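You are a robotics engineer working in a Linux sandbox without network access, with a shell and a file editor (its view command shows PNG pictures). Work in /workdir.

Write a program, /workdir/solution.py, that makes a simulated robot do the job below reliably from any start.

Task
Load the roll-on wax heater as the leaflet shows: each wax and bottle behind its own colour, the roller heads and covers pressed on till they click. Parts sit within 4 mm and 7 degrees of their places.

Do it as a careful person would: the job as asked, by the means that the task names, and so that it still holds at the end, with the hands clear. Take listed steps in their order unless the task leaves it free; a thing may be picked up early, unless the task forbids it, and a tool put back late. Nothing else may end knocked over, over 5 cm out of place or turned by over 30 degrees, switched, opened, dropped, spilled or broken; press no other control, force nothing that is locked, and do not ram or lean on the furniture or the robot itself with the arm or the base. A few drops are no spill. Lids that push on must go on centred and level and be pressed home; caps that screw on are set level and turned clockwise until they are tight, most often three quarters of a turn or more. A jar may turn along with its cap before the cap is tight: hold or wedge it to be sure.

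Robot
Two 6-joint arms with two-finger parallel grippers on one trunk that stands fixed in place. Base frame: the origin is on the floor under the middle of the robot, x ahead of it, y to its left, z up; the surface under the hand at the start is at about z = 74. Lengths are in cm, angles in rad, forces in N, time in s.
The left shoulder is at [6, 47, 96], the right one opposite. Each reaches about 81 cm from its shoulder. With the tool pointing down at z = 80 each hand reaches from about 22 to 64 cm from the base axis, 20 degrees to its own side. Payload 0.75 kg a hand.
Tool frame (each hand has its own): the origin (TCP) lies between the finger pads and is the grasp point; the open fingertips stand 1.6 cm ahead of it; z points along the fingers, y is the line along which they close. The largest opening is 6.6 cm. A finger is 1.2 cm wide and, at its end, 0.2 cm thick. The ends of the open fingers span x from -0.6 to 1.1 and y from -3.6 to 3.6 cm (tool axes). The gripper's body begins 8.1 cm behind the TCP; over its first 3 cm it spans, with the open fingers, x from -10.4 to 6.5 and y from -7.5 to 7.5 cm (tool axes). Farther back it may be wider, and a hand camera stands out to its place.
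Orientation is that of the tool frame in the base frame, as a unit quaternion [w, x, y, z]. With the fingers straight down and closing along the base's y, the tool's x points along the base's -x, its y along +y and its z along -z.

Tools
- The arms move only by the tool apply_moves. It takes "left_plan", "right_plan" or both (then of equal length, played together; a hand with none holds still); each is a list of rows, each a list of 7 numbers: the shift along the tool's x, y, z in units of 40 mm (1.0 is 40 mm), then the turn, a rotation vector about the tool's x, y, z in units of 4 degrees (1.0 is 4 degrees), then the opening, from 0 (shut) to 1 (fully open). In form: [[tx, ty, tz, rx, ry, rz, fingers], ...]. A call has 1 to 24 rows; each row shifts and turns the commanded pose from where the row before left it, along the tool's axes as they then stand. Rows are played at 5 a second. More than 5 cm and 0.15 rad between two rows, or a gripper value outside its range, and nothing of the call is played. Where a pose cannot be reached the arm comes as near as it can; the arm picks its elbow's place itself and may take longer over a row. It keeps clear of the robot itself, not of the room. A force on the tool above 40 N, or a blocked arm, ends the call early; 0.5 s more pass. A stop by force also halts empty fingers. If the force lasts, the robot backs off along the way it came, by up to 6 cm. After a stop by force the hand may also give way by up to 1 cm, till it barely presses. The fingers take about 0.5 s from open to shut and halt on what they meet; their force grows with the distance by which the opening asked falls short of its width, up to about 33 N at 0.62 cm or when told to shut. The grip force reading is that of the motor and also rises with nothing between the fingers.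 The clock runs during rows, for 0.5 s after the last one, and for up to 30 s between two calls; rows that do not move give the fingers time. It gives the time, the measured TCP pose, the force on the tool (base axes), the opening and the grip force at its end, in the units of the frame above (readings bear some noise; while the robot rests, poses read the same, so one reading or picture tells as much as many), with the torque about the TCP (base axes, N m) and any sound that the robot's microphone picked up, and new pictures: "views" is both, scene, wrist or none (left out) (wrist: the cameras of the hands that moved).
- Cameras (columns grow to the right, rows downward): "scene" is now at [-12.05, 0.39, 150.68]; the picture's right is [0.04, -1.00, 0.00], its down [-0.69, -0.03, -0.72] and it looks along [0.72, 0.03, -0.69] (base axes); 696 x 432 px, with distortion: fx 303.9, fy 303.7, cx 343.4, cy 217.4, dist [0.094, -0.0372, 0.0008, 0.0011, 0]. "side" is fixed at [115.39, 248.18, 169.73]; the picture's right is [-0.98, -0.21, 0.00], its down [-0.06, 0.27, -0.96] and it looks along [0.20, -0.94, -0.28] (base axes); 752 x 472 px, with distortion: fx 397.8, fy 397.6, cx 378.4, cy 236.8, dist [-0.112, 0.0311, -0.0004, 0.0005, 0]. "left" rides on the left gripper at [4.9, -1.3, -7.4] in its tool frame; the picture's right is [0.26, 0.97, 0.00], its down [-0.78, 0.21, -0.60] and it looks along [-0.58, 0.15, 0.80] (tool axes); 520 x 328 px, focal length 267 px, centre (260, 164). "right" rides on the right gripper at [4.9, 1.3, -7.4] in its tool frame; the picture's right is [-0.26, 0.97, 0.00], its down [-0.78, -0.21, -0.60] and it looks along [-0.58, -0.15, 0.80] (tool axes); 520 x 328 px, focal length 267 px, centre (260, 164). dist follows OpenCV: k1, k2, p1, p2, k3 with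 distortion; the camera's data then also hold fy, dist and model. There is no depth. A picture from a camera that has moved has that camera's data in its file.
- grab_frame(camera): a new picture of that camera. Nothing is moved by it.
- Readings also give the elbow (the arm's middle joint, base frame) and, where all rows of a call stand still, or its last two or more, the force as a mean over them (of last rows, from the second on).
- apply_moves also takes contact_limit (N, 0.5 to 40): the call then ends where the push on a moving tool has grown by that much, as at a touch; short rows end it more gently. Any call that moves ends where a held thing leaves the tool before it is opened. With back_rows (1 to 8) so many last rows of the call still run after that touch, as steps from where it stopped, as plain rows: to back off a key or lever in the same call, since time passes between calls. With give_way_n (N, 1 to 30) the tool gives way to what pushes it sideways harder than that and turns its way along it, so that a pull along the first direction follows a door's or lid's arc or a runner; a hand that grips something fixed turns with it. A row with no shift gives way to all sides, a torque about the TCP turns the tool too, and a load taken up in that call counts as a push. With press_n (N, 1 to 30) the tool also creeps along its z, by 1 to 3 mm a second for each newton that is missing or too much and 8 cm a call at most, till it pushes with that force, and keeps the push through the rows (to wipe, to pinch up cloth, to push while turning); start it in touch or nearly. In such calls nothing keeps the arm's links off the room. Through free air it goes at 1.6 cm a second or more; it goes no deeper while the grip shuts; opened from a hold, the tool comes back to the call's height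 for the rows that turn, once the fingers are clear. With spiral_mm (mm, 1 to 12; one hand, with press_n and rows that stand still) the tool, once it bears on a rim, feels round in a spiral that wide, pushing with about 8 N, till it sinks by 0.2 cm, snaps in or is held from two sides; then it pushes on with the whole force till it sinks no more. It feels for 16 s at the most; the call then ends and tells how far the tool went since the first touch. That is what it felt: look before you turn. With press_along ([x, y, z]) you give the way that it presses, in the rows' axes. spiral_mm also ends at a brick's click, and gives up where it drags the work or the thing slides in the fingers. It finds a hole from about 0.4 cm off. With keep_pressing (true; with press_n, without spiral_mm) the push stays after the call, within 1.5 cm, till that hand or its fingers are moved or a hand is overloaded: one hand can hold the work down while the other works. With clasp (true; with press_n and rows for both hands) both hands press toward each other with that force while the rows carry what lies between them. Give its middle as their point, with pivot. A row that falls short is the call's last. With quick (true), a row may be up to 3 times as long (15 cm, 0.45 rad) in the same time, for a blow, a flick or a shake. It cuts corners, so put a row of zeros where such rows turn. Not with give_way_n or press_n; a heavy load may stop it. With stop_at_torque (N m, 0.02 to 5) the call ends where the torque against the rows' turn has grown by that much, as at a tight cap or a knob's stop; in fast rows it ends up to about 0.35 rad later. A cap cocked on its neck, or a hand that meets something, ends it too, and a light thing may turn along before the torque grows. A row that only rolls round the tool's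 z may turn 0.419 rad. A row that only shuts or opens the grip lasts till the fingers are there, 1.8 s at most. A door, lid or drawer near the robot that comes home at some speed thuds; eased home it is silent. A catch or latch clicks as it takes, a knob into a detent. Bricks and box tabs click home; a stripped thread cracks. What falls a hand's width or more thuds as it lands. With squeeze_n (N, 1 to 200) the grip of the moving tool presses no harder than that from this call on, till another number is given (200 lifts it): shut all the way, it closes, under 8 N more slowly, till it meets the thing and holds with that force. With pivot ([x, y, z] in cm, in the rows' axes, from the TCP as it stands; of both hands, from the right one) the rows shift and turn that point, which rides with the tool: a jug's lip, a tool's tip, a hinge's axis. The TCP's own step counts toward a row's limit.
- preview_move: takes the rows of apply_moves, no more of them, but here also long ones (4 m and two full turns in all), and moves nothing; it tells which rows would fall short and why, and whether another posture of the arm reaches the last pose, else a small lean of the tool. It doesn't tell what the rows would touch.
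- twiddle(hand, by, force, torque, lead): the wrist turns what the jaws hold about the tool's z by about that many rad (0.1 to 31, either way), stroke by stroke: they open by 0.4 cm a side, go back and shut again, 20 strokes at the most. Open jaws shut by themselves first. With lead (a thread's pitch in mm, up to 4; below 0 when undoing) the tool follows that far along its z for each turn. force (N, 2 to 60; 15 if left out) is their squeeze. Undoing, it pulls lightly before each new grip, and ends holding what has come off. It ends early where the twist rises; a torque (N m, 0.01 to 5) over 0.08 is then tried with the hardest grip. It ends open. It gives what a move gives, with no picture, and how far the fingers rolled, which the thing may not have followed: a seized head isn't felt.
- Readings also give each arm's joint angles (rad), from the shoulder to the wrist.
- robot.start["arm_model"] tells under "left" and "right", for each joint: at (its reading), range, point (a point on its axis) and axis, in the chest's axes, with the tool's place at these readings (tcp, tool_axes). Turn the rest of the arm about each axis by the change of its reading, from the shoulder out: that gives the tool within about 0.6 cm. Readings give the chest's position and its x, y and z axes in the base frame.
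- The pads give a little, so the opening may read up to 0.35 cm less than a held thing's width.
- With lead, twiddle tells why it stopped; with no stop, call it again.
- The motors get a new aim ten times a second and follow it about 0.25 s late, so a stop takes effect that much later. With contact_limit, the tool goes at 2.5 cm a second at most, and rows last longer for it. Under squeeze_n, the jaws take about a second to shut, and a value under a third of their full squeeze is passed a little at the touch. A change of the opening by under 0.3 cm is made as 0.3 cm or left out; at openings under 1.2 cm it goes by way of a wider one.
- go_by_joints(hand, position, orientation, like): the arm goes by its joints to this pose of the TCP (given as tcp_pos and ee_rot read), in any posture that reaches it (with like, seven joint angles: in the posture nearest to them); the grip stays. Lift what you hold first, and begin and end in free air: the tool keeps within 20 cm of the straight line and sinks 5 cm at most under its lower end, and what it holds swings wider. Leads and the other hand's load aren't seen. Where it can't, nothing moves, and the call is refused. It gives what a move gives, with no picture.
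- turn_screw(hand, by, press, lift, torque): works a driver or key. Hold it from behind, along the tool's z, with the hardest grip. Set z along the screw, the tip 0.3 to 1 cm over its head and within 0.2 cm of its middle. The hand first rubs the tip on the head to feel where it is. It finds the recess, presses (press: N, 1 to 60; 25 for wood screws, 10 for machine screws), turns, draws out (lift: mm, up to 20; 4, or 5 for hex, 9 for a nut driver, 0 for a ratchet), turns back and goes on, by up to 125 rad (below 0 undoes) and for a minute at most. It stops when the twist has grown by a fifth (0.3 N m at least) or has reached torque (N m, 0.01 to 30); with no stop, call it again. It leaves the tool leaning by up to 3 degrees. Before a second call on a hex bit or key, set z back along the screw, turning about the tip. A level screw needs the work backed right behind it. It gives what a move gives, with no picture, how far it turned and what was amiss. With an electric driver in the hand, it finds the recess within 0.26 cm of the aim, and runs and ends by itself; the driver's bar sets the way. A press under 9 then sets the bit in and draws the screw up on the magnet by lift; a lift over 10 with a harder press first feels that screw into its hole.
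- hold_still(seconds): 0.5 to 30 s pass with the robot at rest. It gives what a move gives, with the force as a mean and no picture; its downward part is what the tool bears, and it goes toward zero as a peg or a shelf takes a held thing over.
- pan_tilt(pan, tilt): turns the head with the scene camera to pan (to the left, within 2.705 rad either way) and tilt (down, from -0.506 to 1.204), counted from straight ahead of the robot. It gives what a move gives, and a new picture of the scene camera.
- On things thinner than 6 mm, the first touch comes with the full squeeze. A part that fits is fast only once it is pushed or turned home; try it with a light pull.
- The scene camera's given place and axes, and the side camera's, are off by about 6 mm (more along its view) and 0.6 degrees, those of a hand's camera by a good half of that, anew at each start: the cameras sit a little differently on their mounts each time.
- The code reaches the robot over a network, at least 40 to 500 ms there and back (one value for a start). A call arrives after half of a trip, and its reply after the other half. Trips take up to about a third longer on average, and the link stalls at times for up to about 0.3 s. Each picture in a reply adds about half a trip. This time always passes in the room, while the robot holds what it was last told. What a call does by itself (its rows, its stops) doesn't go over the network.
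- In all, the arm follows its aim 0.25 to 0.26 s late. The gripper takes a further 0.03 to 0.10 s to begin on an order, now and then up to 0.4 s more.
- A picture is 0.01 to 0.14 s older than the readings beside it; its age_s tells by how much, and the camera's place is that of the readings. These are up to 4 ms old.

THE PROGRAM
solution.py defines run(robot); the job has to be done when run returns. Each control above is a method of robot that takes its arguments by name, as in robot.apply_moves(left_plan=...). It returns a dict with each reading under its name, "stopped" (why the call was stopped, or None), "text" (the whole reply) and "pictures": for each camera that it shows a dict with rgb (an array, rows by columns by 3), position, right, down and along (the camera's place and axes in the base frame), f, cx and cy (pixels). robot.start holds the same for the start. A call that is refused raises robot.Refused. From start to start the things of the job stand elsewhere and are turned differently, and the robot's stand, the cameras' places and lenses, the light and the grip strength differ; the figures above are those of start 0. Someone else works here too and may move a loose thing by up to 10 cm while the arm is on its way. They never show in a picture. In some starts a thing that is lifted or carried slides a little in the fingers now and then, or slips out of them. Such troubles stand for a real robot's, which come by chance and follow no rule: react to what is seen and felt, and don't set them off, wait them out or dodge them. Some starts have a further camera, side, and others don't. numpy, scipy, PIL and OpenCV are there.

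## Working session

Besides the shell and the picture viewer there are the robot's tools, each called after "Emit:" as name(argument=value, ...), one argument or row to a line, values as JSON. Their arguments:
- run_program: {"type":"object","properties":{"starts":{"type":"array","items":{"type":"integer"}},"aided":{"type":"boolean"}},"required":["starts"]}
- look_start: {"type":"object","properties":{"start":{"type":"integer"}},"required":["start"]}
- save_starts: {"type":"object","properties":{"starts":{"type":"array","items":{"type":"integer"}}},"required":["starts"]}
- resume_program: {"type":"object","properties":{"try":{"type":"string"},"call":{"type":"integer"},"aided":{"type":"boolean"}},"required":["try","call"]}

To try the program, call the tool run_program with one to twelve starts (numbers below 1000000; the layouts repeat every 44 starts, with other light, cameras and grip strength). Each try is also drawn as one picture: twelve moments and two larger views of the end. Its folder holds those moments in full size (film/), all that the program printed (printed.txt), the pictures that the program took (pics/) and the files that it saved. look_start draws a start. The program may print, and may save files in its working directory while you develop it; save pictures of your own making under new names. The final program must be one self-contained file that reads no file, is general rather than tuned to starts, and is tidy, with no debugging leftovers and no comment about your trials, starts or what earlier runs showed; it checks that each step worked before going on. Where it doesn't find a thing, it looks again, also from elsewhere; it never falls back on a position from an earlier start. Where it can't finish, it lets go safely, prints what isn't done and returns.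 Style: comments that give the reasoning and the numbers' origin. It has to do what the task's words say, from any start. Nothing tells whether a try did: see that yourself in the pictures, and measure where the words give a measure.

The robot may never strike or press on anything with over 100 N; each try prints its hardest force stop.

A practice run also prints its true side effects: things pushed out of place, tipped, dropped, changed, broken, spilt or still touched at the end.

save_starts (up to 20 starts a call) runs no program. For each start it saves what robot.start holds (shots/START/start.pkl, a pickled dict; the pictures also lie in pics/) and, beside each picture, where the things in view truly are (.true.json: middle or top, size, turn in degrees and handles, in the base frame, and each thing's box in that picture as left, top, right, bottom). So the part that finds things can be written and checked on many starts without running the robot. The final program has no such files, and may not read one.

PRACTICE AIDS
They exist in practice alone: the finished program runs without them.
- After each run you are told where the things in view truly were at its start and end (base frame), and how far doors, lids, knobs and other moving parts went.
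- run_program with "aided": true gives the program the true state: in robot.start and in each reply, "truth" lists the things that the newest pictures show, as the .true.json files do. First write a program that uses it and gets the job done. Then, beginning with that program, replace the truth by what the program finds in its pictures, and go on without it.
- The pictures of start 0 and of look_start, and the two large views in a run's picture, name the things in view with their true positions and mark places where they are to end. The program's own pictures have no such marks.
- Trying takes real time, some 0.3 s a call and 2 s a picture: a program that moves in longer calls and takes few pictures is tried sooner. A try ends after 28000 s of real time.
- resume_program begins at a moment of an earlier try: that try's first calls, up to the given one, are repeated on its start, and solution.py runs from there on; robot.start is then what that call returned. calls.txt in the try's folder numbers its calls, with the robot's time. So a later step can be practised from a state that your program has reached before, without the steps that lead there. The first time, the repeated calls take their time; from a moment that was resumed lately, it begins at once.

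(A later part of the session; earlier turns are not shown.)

```bash
cd /workdir && wc -l src/*.py && cat build.sh && cat src/a_geom.py src/b_shapes.py src/b_parts.py
```

```text
   72 src/a_geom.py
  153 src/b_parts.py
  146 src/b_shapes.py
  129 src/c_seek.py
  342 src/c_view.py
  186 src/d_arm.py
   59 src/e_eye.py
  125 src/f_table.py
   96 src/g_survey.py
  115 src/h_dock.py
  291 src/i_load.py
   55 src/j_job.py
 1769 total
#!/bin/bash
# usage: build.sh extra files...
cd /workdir; cat src/a_geom.py src/b_shapes.py src/b_parts.py src/c_view.py src/c_seek.py src/[d-j]_*.py "$@" > solution.py; python3 -m py_compile solution.py
import copy
import itertools
from collections import Counter
from functools import cached_property, lru_cache

import cv2
import numpy as np
from scipy.spatial.transform import Rotation

# ---------------------------------------------------------------- geometry
# Lengths are cm and angles degrees unless a name or comment says otherwise.
EX, EY, EZ = np.eye(3)


def unit(v):
    return v / np.maximum(np.linalg.norm(v, axis=-1, keepdims=True), 1e-12)


def turn(axis, degrees):
    return Rotation.from_rotvec(np.radians(degrees) * unit(np.asarray(axis, float))).as_matrix()


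def rotvec(R):
    return Rotation.from_matrix(R).as_rotvec()


def wrap(degrees, period=360.0):
    return (degrees + period / 2) % period - period / 2


class Pose:
    """A rigid placement: rotation matrix R and position p."""

    def __init__(self, p=(0, 0, 0), R=np.eye(3)):
        self.p, self.R = np.array(p, float), np.array(R, float)

    def __mul__(self, other):
        return Pose(self.p + self.R @ other.p, self.R @ other.R)

    def inverse(self):
        return Pose(-self.R.T @ self.p, self.R.T)

    def carry(self, points):
        return np.asarray(points, float) @ self.R.T + self.p

    def shifted(self, shift):
        return Pose(self.p + shift, self.R)

    def moved(self, twist):
        """Turned about its own origin by twist[:3] (rad), shifted by twist[3:]; base axes."""
        return Pose(self.p + twist[3:], Rotation.from_rotvec(twist[:3]).as_matrix() @ self.R)

    def twist_from(self, other):
        return np.r_[rotvec(self.R @ other.R.T), self.p - other.p]

    @property
    def yaw(self):
        return np.degrees(np.arctan2(self.R[1, 0], self.R[0, 0]))

    @property
    def lean(self):
        return np.degrees(np.arccos(np.clip(self.R[2, 2], -1, 1)))


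def standing(x, y, z, yaw):
    return Pose((x, y, z), turn(EZ, yaw))


def sigmas(lean, yaw, across, height):
    """Standard deviations of a twist from those of lean, yaw (degrees), place and height."""
    return np.r_[np.radians([lean, lean, yaw]), across, across, height]


# ------------------------------------------------------------------ shapes
COLOURS = ("blue", "honey", "rose", "aloe", "purple", "pale", "dull", "lilac")


class Shape:
    """What a thing shows to a camera: its edges, and the convex blocks that hide what is behind.

    The origin is the middle of the foot, x runs along the length and z is up. Each edge sample
    has a direction and a contrast: +1 where the side given by `side` is the brighter one, -1
    where it is the darker one, 0 where that depends on light and background."""

    def __init__(self, size, clear=False, hand=False, spacing=0.6, falls=((EX, 90), (EY, 90))):
        self.samples, self.blocks, self.rods, self.spots = [], [], [], []
        self.size, self.clear, self.hand, self.spacing = np.array(size, float), clear, hand, spacing
        self.round = size[0] == size[1]
        # The attitudes in which it can rest: standing, and turned over as `falls` tells.
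        self.rests = [np.eye(3)] + [turn(*fall) for fall in falls]

    def line(self, a, b, side=(0, 0, 0), contrast=0, weight=1.0, margin=0.25):
        a, b = np.array(a, float), np.array(b, float)
        length = np.linalg.norm(b - a)
        count = max(1, int(round((length - 2 * margin) / self.spacing)))
        for s in margin + (np.arange(count) + 0.5) / count * (length - 2 * margin):
            self.samples.append(np.r_[a + (b - a) * s / length, (b - a) / length, side, contrast, weight])

    def rectangle(self, size, z, at=(0, 0), **edge):
        corners = [np.array([at[0] + i * size[0] / 2, at[1] + j * size[1] / 2, z])
                   for i, j in ((-1, -1), (1, -1), (1, 1), (-1, 1))]
        for a, b in zip(corners, corners[1:] + corners[:1]):
            self.line(a, b, side=np.cross(EZ, unit(b - a)), **edge)

    def uprights(self, size, low, high, at=(0, 0), **edge):
        for i in (-1, 1):
            for j in (-1, 1):
                x, y = at[0] + i * size[0] / 2, at[1] + j * size[1] / 2
                self.line((x, y, low), (x, y, high), **edge)

    def circle(self, radius, z, at=(0, 0), side=None, contrast=0, weight=1.0):
        for a in np.linspace(0, 2 * np.pi, int(2 * np.pi * radius / self.spacing), endpoint=False):
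            out = np.array([np.cos(a), np.sin(a), 0])
            self.samples.append(np.r_[(*at, z) + radius * out, np.cross(EZ, out), side or -out, contrast, weight])

    def block(self, size, low, high, at=(0, 0)):
        self.blocks.append((at[0], at[1], size[0] / 2, size[1] / 2, low, high, False))

    def rod(self, a, b, radius):
        self.rods.append((np.array(a, float), np.array(b, float), radius))

    def cylinder(self, radius, low, high, at=(0, 0)):
        self.rod((*at, low), (*at, high), radius)
        self.blocks.append((at[0], at[1], radius, radius, low, high, True))

    def paint(self, colour, xs, ys, zs):
        """Marks a grid of points on the surface as having this colour."""
        self.spots += [(x, y, z, COLOURS.index(colour)) for x in xs for y in ys for z in zs]

    def box(self, size, low, high, at=(0, 0), **edge):
        self.block(size, low, high, at)
        self.rectangle(size, low, at, **edge)
        self.rectangle(size, high, at, **edge)
        self.uprights(size, low, high, at, **edge)

    def walls(self, outer, inner, low, high, at=(0, 0)):
        for s in (-1, 1):
            self.block(((outer[0] - inner[0]) / 2, outer[1]), low, high,
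                       (at[0] + s * (outer[0] + inner[0]) / 4, at[1]))
            self.block((outer[0], (outer[1] - inner[1]) / 2), low, high,
                       (at[0], at[1] + s * (outer[1] + inner[1]) / 4))

    def include(self, other, at):
        self.samples += list(other.samples + np.r_[at, np.zeros(8)])
        self.blocks += list(other.blocks + (at[0], at[1], 0, 0, at[2], at[2], 0))
        self.spots += list(other.spots + (*at, 0))
        self.rods += [(a + at, b + at, radius) for a, b, radius in other.rods]

    def finish(self):
        self.samples = np.array(self.samples, float).reshape(-1, 11)
        self.blocks = np.array(self.blocks, float).reshape(-1, 7)
        self.spots = np.array(self.spots, float).reshape(-1, 4)
        return self

    @cached_property
    def hull(self):
        """Points along the edges of the blocks, at most 1.5 cm apart."""
        points = []
        for x, y, half_x, half_y, low, high, is_round in self.blocks:
            half = np.array([half_x, half_y, (high - low) / 2])
            lattice = np.array(list(itertools.product(*(np.linspace(-1, 1, 2 + int(h / 0.75)) for h in half))))
            lattice = lattice[(np.abs(lattice) == 1).sum(1) >= 2]
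            if is_round:
                lattice[:, :2] = unit(lattice[:, :2])
            points.append(lattice * half + (x, y, (low + high) / 2))
        return np.vstack(points)

    def resting(self, R, place):
        """The pose in this attitude with the middle over `place` and the lowest point level with it."""
        x, y, _ = R[:, 2] * self.size[2] / 2
        return Pose(place - np.array([x, y, (self.hull @ R[2]).min()]), R)

    def distance(self, points):
        """From the nearest of these points (own axes) to the nearest block."""
        b = self.blocks
        flat = np.abs(points[:, None, :2] - b[:, :2])
        level = np.where(b[:, 6], np.maximum(np.linalg.norm(flat, axis=2) - b[:, 2], 0),
                         np.linalg.norm(np.maximum(flat - b[:, 2:4], 0), axis=2))
        height = np.maximum(np.maximum(b[:, 4] - points[:, 2:], points[:, 2:] - b[:, 5]), 0)
        return np.hypot(level, height).min()

    def edges(self, eye):
        """The edge samples, with the outlines of round parts as seen from `eye` (own axes)."""
        rows = [self.samples]
        for a, b, radius in self.rods:
            axis = unit(b - a)
            towards = eye - a - axis * (axis @ (eye - a))
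            cos = min(radius / max(np.linalg.norm(towards), 1e-6), 1)
            steps = np.arange(0.4, np.linalg.norm(b - a) - 0.3, self.spacing)[:, None]
            for s in (-1, 1):
                out = cos * unit(towards) + s * np.sqrt(1 - cos ** 2) * np.cross(axis, unit(towards))
                rows.append(np.c_[a + radius * out + steps * axis,
                                  np.tile(np.r_[axis, -out, 0, 1], (len(steps), 1))])
        return np.vstack(rows)

    def hides(self, eye, points):
        """Which points lie behind a block as seen from `eye` (all in own axes).

        The blocks count 0.3 mm smaller, so that a point on a near edge is not hidden by them."""
        hidden = np.zeros(len(points), bool)
        if not len(self.blocks) or not len(points):
            return hidden
        b = self.blocks
        ray = points - eye
        ray = np.where(np.abs(ray) < 1e-9, 1e-9, ray)[:, None]
        low = np.c_[b[:, :2] - b[:, 2:4], b[:, 4]] + 0.03
        high = np.c_[b[:, :2] + b[:, 2:4], b[:, 5]] - 0.03
        t0, t1 = (low - eye) / ray, (high - eye) / ray
        enter, leave = np.minimum(t0, t1).max(2), np.maximum(t0, t1).min(2)
        for k in np.flatnonzero(b[:, 6]):
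            d, o = ray[:, 0, :2], eye[:2] - b[k, :2]
            a, mid = (d * d).sum(1), -d @ o
            square = mid ** 2 - a * (o @ o - (b[k, 2] - 0.03) ** 2)
            root = np.sqrt(np.maximum(square, 0))
            enter[:, k] = np.maximum(enter[:, k], (mid - root) / a)
            leave[:, k] = np.where(square > 0, np.minimum(leave[:, k], (mid + root) / a), -1)
        return ((enter < leave) & (enter < 1) & (leave > 0)).any(1)



# ------------------------------------------------------------------- parts
# All sizes were measured by fitting these models to close pictures from the hand cameras.
TABLE, TRAY = 74.0, 74.4
AREA = np.array([[19, -58, 70], [76, 60, 80]])
WAXES = ("honey", "rose", "aloe")
PLATE, RIM, FLOOR = 1.35, 3.35, 0.55
SOCKETS = {"honey": (-8.0, 0.76), "rose": (0.0, 0.76), "aloe": (8.0, 0.76)}
RINGS = {"blue": (-14.6, 0.76), "purple": (14.6, 0.76)}


def dock_shape(load=()):
    """The dock, as one with the shapes that stand on it at the given places."""
    s = Shape((34.5, 9.8, RIM))
    for shape, foot in load:
        if not shape.clear:
            s.include(shape, foot)
    s.block((34.2, 9.5), 0, PLATE - 0.1)
    s.rectangle((34.4, 9.7), PLATE - 0.1, contrast=1, weight=0.3, margin=0.8)
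    outer, inner, chamfer = (7.57, 4.92), (6.56, 3.97), (6.96, 4.25)
    for colour, at in SOCKETS.items():
        s.walls(outer, inner, PLATE, RIM - 0.25, at)
        s.walls(outer, chamfer, PLATE, RIM, at)
        s.rectangle(outer, PLATE, at, contrast=-1)
        s.rectangle(outer, RIM, at, weight=0.7)
        s.uprights(outer, PLATE, RIM, at, weight=0.7)
        s.rectangle(inner, PLATE, at, contrast=1)
        s.rectangle(chamfer, RIM, at, weight=0.3)
        s.rectangle((6.57, 2.18), PLATE, (at[0], -3.2), margin=0.4)
        s.paint(colour, at[0] + np.linspace(-2.8, 2.8, 5), (-4.0, -2.4), [PLATE])
    for colour, at in RINGS.items():
        s.cylinder(2.03, PLATE, RIM, at)
        s.circle(2.03, PLATE, at, contrast=-1)
        s.circle(2.03, RIM, at, weight=0.7)
        s.rectangle((3.56, 2.18), PLATE, (at[0], -3.2), margin=0.4)
        s.paint(colour, at[0] + np.array([-1.4, -1.2, 1.2, 1.4]), (-3.8, -2.6), [PLATE])
    return s.finish()


def piece_shape():
    s = Shape((6.4, 3.8, 8.5), falls=((EX, 90), (EY, 90), (EX, 180)))
    s.box((6.4, 3.8), 0, 7.8)
    s.walls((5.8, 3.16), (5.1, 2.5), 7.7, 8.2)
    s.walls((5.8, 3.16), (5.5, 2.86), 7.7, 8.5)
    for size, z, weight in (((5.8, 3.16), 7.8, 0.7), ((5.8, 3.16), 8.5, 0.7), ((5.1, 2.5), 7.8, 0.7), ((5.1, 2.5), 8.2, 0.4)):
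        s.rectangle(size, z, weight=weight)
    s.uprights((5.8, 3.16), 7.8, 8.5, weight=0.7)
    # The window is an oval.
    oval = [(0, 4.0), (0.63, 4.27), (0.89, 4.9), (0.89, 5.9), (0.63, 6.53), (0, 6.8)]
    for y, k, (a, b) in itertools.product((-1.9, 1.9), (-1, 1), itertools.pairwise(oval)):
        s.line((k * a[0], y, a[1]), (k * b[0], y, b[1]), side=(k * (b[1] - a[1]), 0, a[0] - b[0]), contrast=1, margin=0)
    s.paint("purple", (-2.4, 2.4), (-1.9, 1.9), (2.6, 4.8, 7))
    s.paint("purple", (-3.2, 3.2), (-1, 1), (2.6, 4.8, 7))
    s.paint("purple", (-1.2, 0, 1.2), (-0.5, 0.5), [7.8])
    return s.finish()


def cartridge_shape(colour):
    s = Shape((5.0, 2.4, 10.6))
    s.box((5.0, 2.4), 0, 9.8)
    s.box((4.2, 1.56), 9.8, 10.42, weight=0.5)
    s.rectangle((4.09, 1.24), 10.6, weight=0.5)
    s.block((4.09, 1.24), 10.42, 10.6)
    for y in (-1.2, 1.2):
        for k, z in ((-1, 2.6), (1, 7.45)):
            s.line((k * 2.03, y, 2.6), (k * 2.03, y, 7.45), side=(-k, 0, 0), contrast=1)
            s.line((-2.03, y, z), (2.03, y, z), side=(0, 0, -k), contrast=1)
    s.paint(colour, (-1.8, 0, 1.8), (-1.2, 1.2), (0.7, 8, 9.3))
    s.paint(colour, (-2.5, 2.5), (-0.6, 0.6), (1, 5, 9))
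    s.paint(colour, (-1.5, 0, 1.5), [0], [10.6])
    return s.finish()


def head_shape():
    s = Shape((5.0, 2.4, 2.8), falls=((EX, 111), (EY, 90), (EX, 175)))
    s.box((5.0, 2.4), 0, 1.38)
    s.rectangle((4.25, 1.62), 0, contrast=-1)
    s.rod((-2.2, 0, 2.14), (2.2, 0, 2.14), 0.66)
    s.block((4.6, 0.9), 1.38, 2.6)
    for x in (-2.5, 2.5):
        s.block((0.25, 1.38), 1.38, 2.68, (x * 0.95, 0))
        s.line((x, -0.69, 2.68), (x, 0.69, 2.68))
        for y in (-0.69, 0.69):
            s.line((x, y, 1.38), (x, y, 2.68))
    s.paint("pale", (-1.8, 0, 1.8), (-1.2, 1.2), [0.7])
    s.paint("pale", (-1.8, 0, 1.8), [0], [2.7])
    s.paint("dull", (-3.4, 3.4), (-0.8, 0.8), [0.6])
    s.paint("dull", (-1.2, 1.2), (-2.2, 2.2), [0])
    return s.finish()


def cover_shape():
    s = Shape((6.4, 3.8, 5.85), clear=True)
    s.box((6.4, 3.8), 0, 5.85)
    s.paint("lilac", (-2.4, 0, 2.4), (-1.2, 1.2), [5.85])
    s.paint("lilac", (-2.4, 2.4), (-1.9, 1.9), (1, 4))
    s.paint("lilac", (-3.2, 3.2), [0], (1, 4))
    return s.finish()


def bottle_shape(colour):
    s = Shape((3.2, 3.2, 9.45), falls=((EX, 90),))
    s.cylinder(1.62, 0, 6.6)
    s.block((2, 2), 6.6, 7.5)
    s.cylinder(1.15, 7.5, 9.4)
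    for z in (7.5, 9.4):
        s.circle(1.15, z)
    for z, side in ((1.35, 1), (1.95, -1)):
        s.circle(1.62, z, side=(0, 0, side), contrast=1)
    s.circle(1.52, 0.05, weight=0.5)
    s.paint(colour, (-1.62, 1.62), [0], (2.5, 4, 6))
    s.paint(colour, [0], (-1.62, 1.62), (2.5, 4, 6))
    s.paint("pale", (-0.5, 0.5), (-0.5, 0.5), [9.4])
    return s.finish()


def finger_corners(width, side, z):
    """The section of a finger at the tool's z: it is a wedge that widens toward the hand."""
    back = 1.7 - z
    return [(x, side * (width / 2 + y), z)
            for x in (-0.3 - 0.3 * back, 0.95 + 0.25 * back) for y in (0, 0.2 + 0.42 * back)]


def block_shape(size):
    s = Shape(size)
    s.block(size[:2], 0, size[2])
    return s.finish()


@lru_cache
def gripper_shape(width):
    """The hand as blocks: fingers in steps, their rail, the brackets across it, the motor."""
    s = Shape((21, 15, -20), hand=True)
    for side in (-1, 1):
        for high, low in itertools.pairwise((1.7, 0.6, -0.6, -1.8, -3.2, -5, -8.1)):
            corners = np.array(finger_corners(width, side, max((low + high) / 2 - 0.2, -5.5)))[:, :2]
            s.block(np.ptp(corners, axis=0), low, high, corners.mean(0))
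    s.block((6.4, 15), -11.1, -8.1)
    s.block((16.9, 5.4), -12.5, -8.1, (-1.95, 0))
    s.block((7.5, 7.5), -20, -11.1)
    return s.finish()


def finger_outline():
    """The edges of the open fingers as their own camera sees them against a lighter ground."""
    s = Shape((0, 0, 0), spacing=0.25)
    for k in (-1, 1):
        near, far = (0.84, k * 3.3, 1.62), (-0.17, k * 3.3, 1.58)
        s.line(near, far, side=(0, k, 0), contrast=-1, margin=0.1)
        s.line(far, (-1.89, k * 3.74, -3.5), side=(0, k, 0), contrast=-1, margin=0.1)
        s.line(near, (1.99, k * 5.66, -3.95), side=(-1, 0, 0), contrast=-1, margin=0.1)
    return s.finish()
```

```bash
cd /workdir && cat src/c_view.py src/c_seek.py
```

```text
# ------------------------------------------------------------------ vision
# Middle and half width of the hues (degrees) of the first five COLOURS, measured on the parts.
HUES = ((205, 22), (42, 17), (335, 22), (105, 30), (270, 24))


class View:
    """One picture. `frame` is the tool (or head camera) it was taken from; a fit corrects it."""

    def __init__(self, picture, frame, spread, mask=None):
        self.rgb = picture["rgb"]
        self.image = self.rgb.astype(np.float32)
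        self.height, self.width = self.rgb.shape[:2]
        self.focal = np.array([picture["f"], picture.get("fy", picture["f"])])
        # The given centre counts from the picture's corner, an array's index from a pixel's middle.
        self.centre = np.array([picture["cx"], picture["cy"]]) - 0.5
        self.dist = np.array(picture.get("dist", np.zeros(5)), float)
        axes = Rotation.from_matrix(np.array([picture[k] for k in ("right", "down", "along")]).T)
        self.read = frame
        self.mount = frame.inverse() * Pose(picture["position"], axes.as_matrix())
        self.frame = self.prior = frame
        self.spread, self.reductions = spread, {}
        self.free = np.ones((self.height, self.width), bool) if mask is None else mask

    @property
    def camera(self):
        return self.frame * self.mount

    @property
    def inner(self):
        """The free pixels without the picture's border, which stands for all that lies outside."""
        return np.pad(self.free[1:-1, 1:-1], 1)

    def reduced(self, distance):
        """This view with pixels of about 1.5 mm at that distance, if its own are much finer."""
        k = int(np.clip(round(0.15 * self.focal[0] / distance), 1, 3))
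        if k not in self.reductions:
            small = copy.copy(self)
            small.__dict__.pop("edge_maps", None), small.__dict__.pop("colour_maps", None)
            small.height, small.width = self.height // k, self.width // k
            small.image = cv2.resize(self.image[:small.height * k, :small.width * k],
                                     (small.width, small.height), interpolation=cv2.INTER_AREA)
            small.free = self.free[k // 2::k, k // 2::k][:small.height, :small.width]
            small.focal, small.centre = self.focal / k, (self.centre + 0.5) / k - 0.5
            self.reductions[k] = small
        self.reductions[k].frame = self.frame
        return self.reductions[k]

    def project(self, points):
        """Pixels and depths of points in the base frame."""
        local = self.camera.inverse().carry(points)
        xy = local[..., :2] / np.maximum(local[..., 2:], 0.1)
        if self.dist.any():
            k1, k2, p1, p2, k3 = self.dist[:5]
            x, y = xy[..., 0], xy[..., 1]
            r2 = np.minimum(x * x + y * y, 2.5)
            scale = 1 + r2 * (k1 + r2 * (k2 + r2 * k3))
            xy = np.stack([x * scale + 2 * p1 * x * y + p2 * (r2 + 2 * x * x),
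                           y * scale + p1 * (r2 + 2 * y * y) + 2 * p2 * x * y], -1)
        return xy * self.focal + self.centre, local[..., 2]

    def slopes(self, points):
        """How the pixels change with the points: one 2 x 3 matrix each."""
        pixels, _ = self.project(points)
        return np.stack([self.project(points + 0.01 * e)[0] - pixels for e in np.eye(3)], -1) / 0.01

    def ground(self, pixels, z):
        """Where the rays of these pixels meet the level z."""
        flat = (np.asarray(pixels, float).reshape(-1, 1, 2) - self.centre) / self.focal
        xy = cv2.undistortPoints(flat, np.eye(3), self.dist).reshape(-1, 2)
        camera = self.camera
        rays = np.c_[xy, np.ones(len(xy))] @ camera.R.T
        return camera.p + rays * ((z - camera.p[2]) / rays[:, 2:])

    def sees(self, pixels, depth, margin=3):
        """Which projected points are inside the picture and clear of the hand's own fingers."""
        x, y = np.round(pixels[..., 0]).astype(int), np.round(pixels[..., 1]).astype(int)
        inside = (depth > 2) & (x >= margin) & (y >= margin) \
            & (x < self.width - margin) & (y < self.height - margin)
        return inside & self.free[np.clip(y, 0, self.height - 1), np.clip(x, 0, self.width - 1)]

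    def patch(self, points):
        """The pixels within the outline of these points."""
        mask = np.zeros((self.height, self.width), np.uint8)
        pixels = np.clip(self.project(points)[0], -5000, 5000).round().astype(np.int32)
        return cv2.fillConvexPoly(mask, cv2.convexHull(pixels), 1)

    @cached_property
    def edge_maps(self):
        """For each of 16 directions, how much like an edge across it each pixel's surroundings are."""
        smooth = cv2.GaussianBlur(self.image, (0, 0), 0.9)
        gx, gy = (cv2.Sobel(smooth, cv2.CV_32F, dx, 1 - dx) / 8 for dx in (1, 0))
        xx, yy, xy = (cv2.GaussianBlur(m.mean(2), (0, 0), 0.7) for m in (gx * gx, gy * gy, gx * gy))
        strength = np.hypot(xx - yy, 2 * xy)
        angle = 0.5 * np.arctan2(2 * xy, xx - yy)
        # Strong and faint edges count alike from 3 grey levels a pixel on; only ridges count.
        ridge = strength / np.maximum(cv2.dilate(strength, np.ones((3, 3), np.uint8)), 1e-3)
        edge = strength / (strength + 3.0 ** 2) * ridge ** 2
        maps = []
        for k in range(16):
            match = edge * np.cos(angle - k * np.pi / 16) ** 24
            match = cv2.GaussianBlur(cv2.dilate(match, np.ones((3, 3), np.uint8)), (0, 0), 1.2)
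            # Print and clutter have edges everywhere, which is no evidence of this one.
            maps.append(match - 0.7 * cv2.blur(match, (25, 25)))
        return np.array(maps) * self.inner

    @cached_property
    def colour_maps(self):
        """For each of COLOURS, how much like it each pixel is (0 to 1)."""
        smooth = cv2.GaussianBlur(self.image, (0, 0), 0.7)
        # The table and the fingers are grey and fill most of a picture: they give the colour cast.
        plain = smooth[::4, ::4].reshape(-1, 3) + 1
        plain = plain[(np.ptp(plain, axis=1) < 0.3 * plain.max(1)) & (plain.max(1) > 40) & (plain.max(1) < 235)]
        if len(plain):
            smooth = smooth / np.median(plain / plain.mean(1, keepdims=True), 0).astype(np.float32)
        hue, saturation, value = cv2.split(cv2.cvtColor(smooth, cv2.COLOR_RGB2HSV))
        vivid = np.clip((saturation - 0.12) / 0.12, 0, 1) * np.clip((saturation * value - 10) / 10, 0, 1)
        maps = [vivid * np.clip((width - np.abs(wrap(hue - middle))) / 8 + 0.5, 0, 1) for middle, width in HUES]
        # Pale is brighter than the table, or than the ground around it where that is a dark tray.
        around = cv2.medianBlur(np.clip(value, 0, 255).astype(np.uint8), 41)
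        level = np.clip(around, 50, max(np.median(value), 50))
        pale = (1 - vivid) * np.clip((value / level - 1.05) / 0.35, 0, 1)
        maps += [pale, 1 - pale]
        # The clear covers only tint what is behind them: green falls 2 to 15 % short of red and blue.
        red, green, blue = cv2.split(smooth)
        tint = ((red + blue) / 2 - green) / (value + 10)
        lilac = np.clip(np.minimum(tint - 0.01, 0.2 - tint) / 0.025, 0, 1) * (blue > green)
        # Where they mirror a lamp they are white instead.
        maps.append(np.maximum(lilac, 0.7 * pale))
        return np.array(maps, np.float32) * self.inner

    def sample(self, pixels, image=None):
        """Interpolated values at an array of pixels."""
        image = self.image if image is None else image
        flat = pixels.reshape(len(pixels), -1, 2).astype(np.float32)
        values = cv2.remap(image, flat[..., 0], flat[..., 1], cv2.INTER_CUBIC,
                           borderMode=cv2.BORDER_REPLICATE)
        return values.reshape(pixels.shape[:-1] + image.shape[2:])


class Body:
    """A shape with its present best pose, and how far that may be off (None: taken as it is)."""

    def __init__(self, shape, pose, spread=None):
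        self.shape, self.pose, self.prior, self.spread = shape, pose, pose, spread

    @property
    def middle(self):
        return self.pose.carry((0, 0, self.shape.size[2] / 2))

    @property
    def corners(self):
        return self.pose.carry(self.shape.size * list(itertools.product((-0.5, 0.5), (-0.5, 0.5), (0, 1))))


def gap(movers, obstacles, enough=5.0):
    """The least distance between two sets of bodies, or `enough` if it is more."""
    for a, b in itertools.product(movers, obstacles):
        reach = (np.linalg.norm(a.shape.size) + np.linalg.norm(b.shape.size)) / 2
        if np.linalg.norm(a.middle - b.middle) < reach + enough:
            enough = min(enough, *(x.shape.distance((x.pose.inverse() * y.pose).carry(y.shape.hull))
                                   for x, y in ((a, b), (b, a))))
    return enough


def in_sight(eye, points, owner, bodies):
    """Which points of `owner` no body hides. Clear plastic hides only its own far edges."""
    keep = np.ones(len(points), bool)
    for body in bodies:
        back = body.pose.inverse()
        # A hand hides nothing from its own camera beyond what that picture's mask covers.
        if (body is owner or not body.shape.clear) and not (body.shape.hand and np.linalg.norm(back.carry(eye)) < 11):
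            keep[keep] = ~body.shape.hides(back.carry(eye), back.carry(points[keep]))
    return keep


class Trace:
    """The edges of one body that one view can see, and the picture's steps across them."""
    STEP = 0.5

    def __init__(self, view, body, bodies):
        self.view, self.body = view, body
        eye = view.camera.p
        rows = body.shape.edges(body.pose.inverse().carry(eye))
        points = body.pose.carry(rows[:, :3])
        keep = view.sees(*view.project(points))
        self.index = np.flatnonzero(keep)
        rows, points = rows[keep], points[keep]
        keep = in_sight(eye, points, body, bodies)
        rows, points, self.index = rows[keep], points[keep], self.index[keep]
        slopes = view.slopes(points)
        along = np.einsum("nij,nj->ni", slopes, rows[:, 3:6] @ body.pose.R.T)
        side = np.einsum("nij,nj->ni", slopes, rows[:, 6:9] @ body.pose.R.T)
        self.local = rows[:, :3]
        self.pixels = view.project(points)[0]
        self.length = np.linalg.norm(along, axis=1) * body.shape.spacing
        self.along = unit(along)
        self.normal = self.along[:, ::-1] * (1, -1)
        self.contrast = rows[:, 9] * np.sign((side * self.normal).sum(1))
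        # A sample that is foreshortened to a few pixels tells less than a long one.
        self.weight = rows[:, 10] * np.clip(self.length / 6, 0, 1)

    def __len__(self):
        return len(self.local)

    def search(self, reach):
        """Finds the steps of colour within `reach` pixels of each sample, to a part of a pixel."""
        offsets = np.arange(-reach - 1.5, reach + 1.51, self.STEP)
        taps = np.linspace(-0.5, 0.5, 5)[:, None] * np.clip(self.length, 3, 12)[:, None, None]
        grid = self.pixels[:, None, None] + taps[:, :, None] * self.along[:, None, None] \
            + offsets[:, None] * self.normal[:, None, None]
        profile = self.view.sample(grid).mean(1)
        change = (profile[:, 3:] + profile[:, 2:-1] - profile[:, 1:-2] - profile[:, :-3]) / 2
        bright = change.mean(2)
        strength = np.sqrt((change ** 2).mean(2))
        left, mid, right = strength[:, :-2], strength[:, 1:-1], strength[:, 2:]
        peak = (mid > left) & (mid >= right) & (bright[:, 1:-1] * self.contrast[:, None] >= 0)
        between = 0.5 * (left - right) / np.minimum(left - 2 * mid + right, -1e-6)
        self.found = (offsets[2:-3] + self.STEP / 2) + self.STEP * np.clip(between, -0.5, 0.5)
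        # Grain gives steps of some 3 grey levels; beside a strong step, a weak one is its halo.
        nearby = cv2.dilate(mid, np.ones((1, 11), np.uint8))
        self.belief = peak * mid ** 2 / (mid ** 2 + 7.0 ** 2) * (mid / np.maximum(nearby, 1e-3)) ** 2

    def misfit(self, blur):
        """For each sample: how far the likeliest step lies from the model's edge, and its worth."""
        points = self.body.pose.carry(self.local)
        at = ((self.view.project(points)[0] - self.pixels) * self.normal).sum(1)
        miss = self.found - at[:, None]
        odds = self.belief * np.exp(-0.5 * (miss / blur) ** 2)
        total = odds.sum(1)
        return points, (odds * miss).sum(1) / np.maximum(total, 1e-9), total / (total + 0.15)


def fit(views, bodies, screens=(), blurs=(3, 2, 1.3, 0.8)):
    """Moves the views and the free bodies till the model's edges lie on the pictures' steps.

    Gauss-Newton on all twists at once, each held to its prior by its spread. `blurs` is how many
    pixels a step may lie off in each round; `screens` only hide.
    Leaves on each body `shown`, the amount of its visible edges, and `support`, the share found."""
    free = [b for b in bodies if b.spread is not None]
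    slot = {id(x): slice(6 * k, 6 * k + 6) for k, x in enumerate(list(views) + free)}
    stiffness = np.concatenate([1 / x.spread ** 2 for x in list(views) + free])
    traces = []

    def add(view, body, points, slopes, miss, weight):
        J = np.zeros((len(miss), len(stiffness)))
        J[:, slot[id(view)]] = -np.c_[np.cross(points - view.frame.p, slopes), slopes]
        if body.spread is not None:
            J[:, slot[id(body)]] = np.c_[np.cross(points - body.pose.p, slopes), slopes]
        return J.T @ (J * weight[:, None]), J.T @ (weight * miss)

    for blur in blurs:
        traces = [t for t in (Trace(v, b, [*bodies, *screens]) for v in views for b in bodies) if len(t)]
        for t in traces:
            t.search(2.5 * blur + 1)
        for _ in range(4):
            A = np.diag(stiffness)
            b = -stiffness * np.concatenate([v.frame.twist_from(v.prior) for v in views]
                                            + [x.pose.twist_from(x.prior) for x in free])
            terms = []
            for t in traces:
                points, miss, worth = t.misfit(blur)
                slopes = np.einsum("ni,nij->nj", t.normal, t.view.slopes(points))
                # Neighbouring samples err together, so each counts as if it were 1.5 blurs off.
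                terms.append(add(t.view, t.body, points, slopes, miss, worth * t.weight / (1.5 * blur) ** 2))
            for dA, db in terms:
                A, b = A + dA, b + db
            step = np.linalg.solve(A, b)
            for v in views:
                v.frame = v.frame.moved(step[slot[id(v)]])
            for x in free:
                x.pose = x.pose.moved(step[slot[id(x)]])
    for body in bodies:
        mine = [t for t in traces if t.body is body]
        body.shown = sum(t.weight.sum() for t in mine)
        body.support = sum((t.misfit(0.7)[2] * t.weight).sum() for t in mine) / max(body.shown, 1e-9)


def merit(body):
    """A third of a fitted body's edge samples meet some step of the picture by chance."""
    return (body.support - 0.35) * body.shown


def look_up(view, maps, rows, shifts):
    """The weighted mean of the maps at points (rows: point, map's number, weight), for each shift."""
    rows = rows[::1 + len(rows) // 200]
    pixels = view.project((rows[:, :3] + shifts[:, None]).astype(np.float32))[0]
    x = np.clip(pixels[..., 0] + 0.5, 0, view.width - 1).astype(int)
    y = np.clip(pixels[..., 1] + 0.5, 0, view.height - 1).astype(int)
    return maps[rows[:, 3].astype(int), y, x] @ rows[:, 4] / max(rows[:, 4].sum(), 3)


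def scan(view, movers, bodies, shifts, least=0.0):
    """How well the picture shows the movers at each of these shifts: (edges, colours), 0 to 1.

    A sample that a shift takes out of sight counts as not found. Edges are looked up only where
    the colours reach the share `least` of their best, which saves most of the work."""
    eye = view.camera.p
    edges, colours = [], []
    for body in movers:
        t = Trace(view, body, bodies)
        direction = np.round(np.arctan2(t.normal[:, 1], t.normal[:, 0]) * 16 / np.pi).astype(int) % 16
        edges.append(np.c_[body.pose.carry(t.local), direction, t.weight])
        points = body.pose.carry(body.shape.spots[:, :3])
        keep = view.sees(*view.project(points)) & in_sight(eye, points, body, bodies)
        colours.append(np.c_[points, body.shape.spots[:, 3], np.ones(len(points))][keep])
    colours = look_up(view, view.colour_maps, np.vstack(colours), shifts)
    likely, scores = colours >= least * colours.max(), np.zeros(len(shifts))
    scores[likely] = look_up(view, view.edge_maps, np.vstack(edges), shifts[likely])
    return scores, colours


def grid(u, v, reach, step):
    """Shifts along the directions u and v, on a disc."""
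    ticks = np.arange(-int(reach / step), int(reach / step) + 1) * step
    a, b = (m.ravel() for m in np.meshgrid(ticks, ticks))
    keep = np.hypot(a, b) <= reach
    return a[keep, None] * u + b[keep, None] * v


def lock(view, bodies, screens=(), reach=2.0, rolls=(0, -2.5, 2.5, -5, 5), tries=2):
    """Corrects a view whose place is some cm and degrees off, against bodies taken as they are.

    `screens` only hide. Gives the share of the bodies' visible edges that the picture shows."""
    start, camera = view.frame, view.camera
    fixed = [Body(b.shape, b.pose) for b in bodies]
    distance = min(np.linalg.norm(b.middle - camera.p) for b in bodies)
    guesses = []
    for roll in rolls:
        view.frame = Pose(camera.p, turn(camera.R[:, 2], roll) @ camera.R) * view.mount.inverse()
        small = view.reduced(distance)
        shifts = grid(camera.R[:, 0], camera.R[:, 1], reach, 1.5 * distance / small.focal[0])
        edges, colours = scan(small, fixed, fixed + list(screens), shifts)
        best = np.argmax(edges + 0.5 * colours)
        guesses.append((edges[best] + 0.5 * colours[best], view.frame.shifted(-shifts[best])))
    results = []
    for _, view.frame in [(0, start), *sorted(guesses, key=lambda g: -g[0])[:tries]]:
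        fit([view], fixed, screens, (3.5, 2.5, 1.6, 1.0))
        found = sum(b.support * b.shown for b in fixed)
        results.append((sum(map(merit, fixed)), found / max(sum(b.shown for b in fixed), 5), view.frame))
    _, support, view.frame = max(results, key=lambda r: r[0])
    return support


def attitudes(shape, step, fallen):
    """The ways that a shape can stand, or also lie, at yaws `step` degrees apart."""
    upright = [turn(EZ, yaw) for yaw in range(0, 1 if shape.round else 180, step)]
    return upright + [turn(EZ, yaw) @ R for R in shape.rests[1:] for yaw in range(0, 360, step) if fallen]


def seeds(view, shape, centre, reach, fallen):
    """Places on the table that cover all where the picture has the shape's colours."""
    shifts = grid(EX, EY, reach, 0.7)
    # Beyond the work area lie the leaflet and the floor, whose colours are those of the parts.
    shifts = shifts[np.all((centre + shifts >= AREA[0]) & (centre + shifts <= AREA[1]), axis=1)]
    scores = np.zeros(len(shifts))
    for R in attitudes(shape, 45, fallen) if len(shifts) else ():
        rows = np.c_[shape.resting(R, centre).carry(shape.spots[:, :3]), shape.spots[:, 3], np.ones(len(shape.spots))]
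        scores = np.maximum(scores, look_up(view, view.colour_maps, rows, shifts))
    places = []
    while len(places) < 20 and scores.max(initial=0) > 0.35:
        best = shifts[np.argmax(scores)]
        places.append(centre + best)
        scores[np.linalg.norm(shifts - best, axis=1) < 3] = 0
    return places


def seek(view, shape, poses, reach, screens=(), spread=sigmas(0.7, 8, 1.0, 0.1), tries=1):
    """The best of these poses of a shape, shifted level by up to `reach`: a fitted, rated body."""
    guesses = [Body(shape, pose, spread) for pose in poses]
    distance = np.linalg.norm(guesses[0].middle - view.camera.p)
    small = view.reduced(distance)
    shifts = grid(EX, EY, reach, 1.5 * distance / small.focal[0])
    for body in guesses:
        edges, colours = scan(small, [body], [body, *screens], shifts, least=0.4)
        best = np.argmax(edges + 0.6 * colours)
        body.pose = body.prior = body.pose.shifted(shifts[best])
        body.score = edges[best] + 0.6 * colours[best]
    guesses = sorted(guesses, key=lambda b: -b.score)[:tries]
    for body in guesses:
        still = copy.copy(view)
        still.prior, still.spread = view.frame, sigmas(0.01, 0.01, 0.01, 0.01)
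        fit([still], [body], screens, (2.5, 1.6, 1.0) if small.width == view.width else (4, 2.5, 1.6, 1.0))
        rate(view, body, screens)
    return max(guesses, key=lambda b: b.score)


def examine(view, shape, place, screens):
    """The best pose near a place for a part that may have fallen over, or be propped on a rim."""
    loose = sigmas(4, 8, 1.0, 0.4)
    flat = seek(view, shape, [shape.resting(R, place) for R in attitudes(shape, 15, True)], 3.5, screens, loose, 8)
    place = np.r_[flat.middle[:2], place[2]]
    leans = [turn(turn(EZ, azimuth) @ EX, 15) @ turn(EZ, yaw) for azimuth in range(0, 360, 45) for yaw in (-8, 0, 8)]
    propped = seek(view, shape, [shape.resting(R @ flat.pose.R, place) for R in leans], 2, screens, loose, 4)
    return propped if propped.score > flat.score + 0.03 else flat


def refind(view, bodies, screens, spread, reach=2.5, tries=6):
    """Fits standing bodies, whose places are some cm off together, and a view that leans by degrees.

    From above, a part is a nest of like rectangles that a fit easily mistakes for each other. So
    it starts from several guesses, and that one wins whose edges are there most and missed least."""
    start, guesses = view.frame, []
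    distance = min(np.linalg.norm(b.middle - view.camera.p) for b in bodies)
    shifts = grid(EX, EY, reach, 1.5 * distance / view.reduced(distance).focal[0])
    for lean, yaw in itertools.product(((0, 0), (3, 0), (-3, 0), (0, 3), (0, -3)), (0, 3.5, -3.5)):
        view.frame = start.moved(np.r_[np.radians([*lean, yaw]), 0, 0, 0])
        edges, colours = scan(view.reduced(distance), bodies, [*bodies, *screens], shifts, least=0.4)
        best = np.argmax(edges + 0.3 * colours)
        guesses.append((edges[best] + 0.3 * colours[best], view.frame, shifts[best]))
    results = []
    for _, view.frame, shift in sorted(guesses, key=lambda g: -g[0])[:tries]:
        seen = [Body(b.shape, b.pose.shifted(shift), spread) for b in bodies]
        fit([view], seen, screens, (5, 3.5, 2.3, 1.5, 1))
        results.append((sum(map(merit, seen)), view.frame, seen))
    _, view.frame, seen = max(results, key=lambda r: r[0])
    for _ in range(2):
        for k, body in enumerate(seen):
            if body.support < 0.75:
                poses = [Pose(body.pose.p, turn(EZ, yaw) @ body.pose.R) for yaw in (0, -5, 5)]
                again = seek(view, body.shape, poses, 1.5, [*seen[:k], *seen[k + 1:], *screens])
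                again.spread = spread
                seen[k] = max(body, again, key=merit)
        fit([view], seen, screens, (2.3, 1.5, 1, 0.8))
    for k, body in enumerate(seen):
        rate(view, body, [*seen[:k], *seen[k + 1:], *screens])
    return seen


def rate(view, body, screens):
    """Leaves on a fitted body a score, and `real`: whether both its edges and colours are there."""
    small = view.reduced(np.linalg.norm(body.middle - view.camera.p))
    body.edges, body.colours = (s[0] for s in scan(small, [body], [body, *screens], np.zeros((1, 3))))
    # A corner of a thing matches by chance more easily than the whole of it.
    body.score = (body.edges + 0.5 * body.colours) * body.shown / (body.shown + 12)
    body.real = body.score > 0.45 and body.edges > 0.25 and body.colours > 0.3
    return body.real


def detect(view, shapes, centre, reach, known=(), fallen=False):
    """All things of these shapes that stand, or also lie, within reach of a place; best first.

    What mostly shares its pixels, or its ground, with a better or known thing is a part of that."""
    kept, taken = [], np.zeros_like(view.free, np.uint8)
    for body in known:
        taken |= view.patch(body.corners)

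    def best_at(shape, place):
        poses = [shape.resting(R, np.r_[place[:2], centre[2]]) for R in attitudes(shape, 15, fallen)]
        return seek(view, shape, poses, 2.8, [*known, *kept], tries=3 if fallen else 1)

    found = [best_at(shape, place) for shape in shapes for place in seeds(view, shape, centre, reach, fallen)]
    for body in sorted(found, key=lambda b: -b.score):
        if body.score < 0.35 or any(clash(body, other) for other in [*kept, *known]):
            continue
        if (view.patch(body.corners) & taken).any():
            # The things found since may hide a part of this one.
            body = best_at(body.shape, body.middle)
        own = view.patch(body.corners) * view.free
        if body.real and (own & taken).sum() < 0.7 * own.sum() \
                and not any(clash(body, other) for other in [*kept, *known]):
            kept.append(body)
            taken |= own
    return kept


def clash(a, b):
    """Whether two resting bodies are nearer than real things can be, give or take a centimetre."""
    outlines = [cv2.convexHull(np.float32(x.corners[:, :2])) for x in (a, b)]
    return cv2.intersectConvexConvex(*outlines)[0] > min(map(cv2.contourArea, outlines)) / 4 \
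        or np.linalg.norm((a.middle - b.middle)[:2]) < (a.shape.size[1] + b.shape.size[1]) / 2 + 0.6
```

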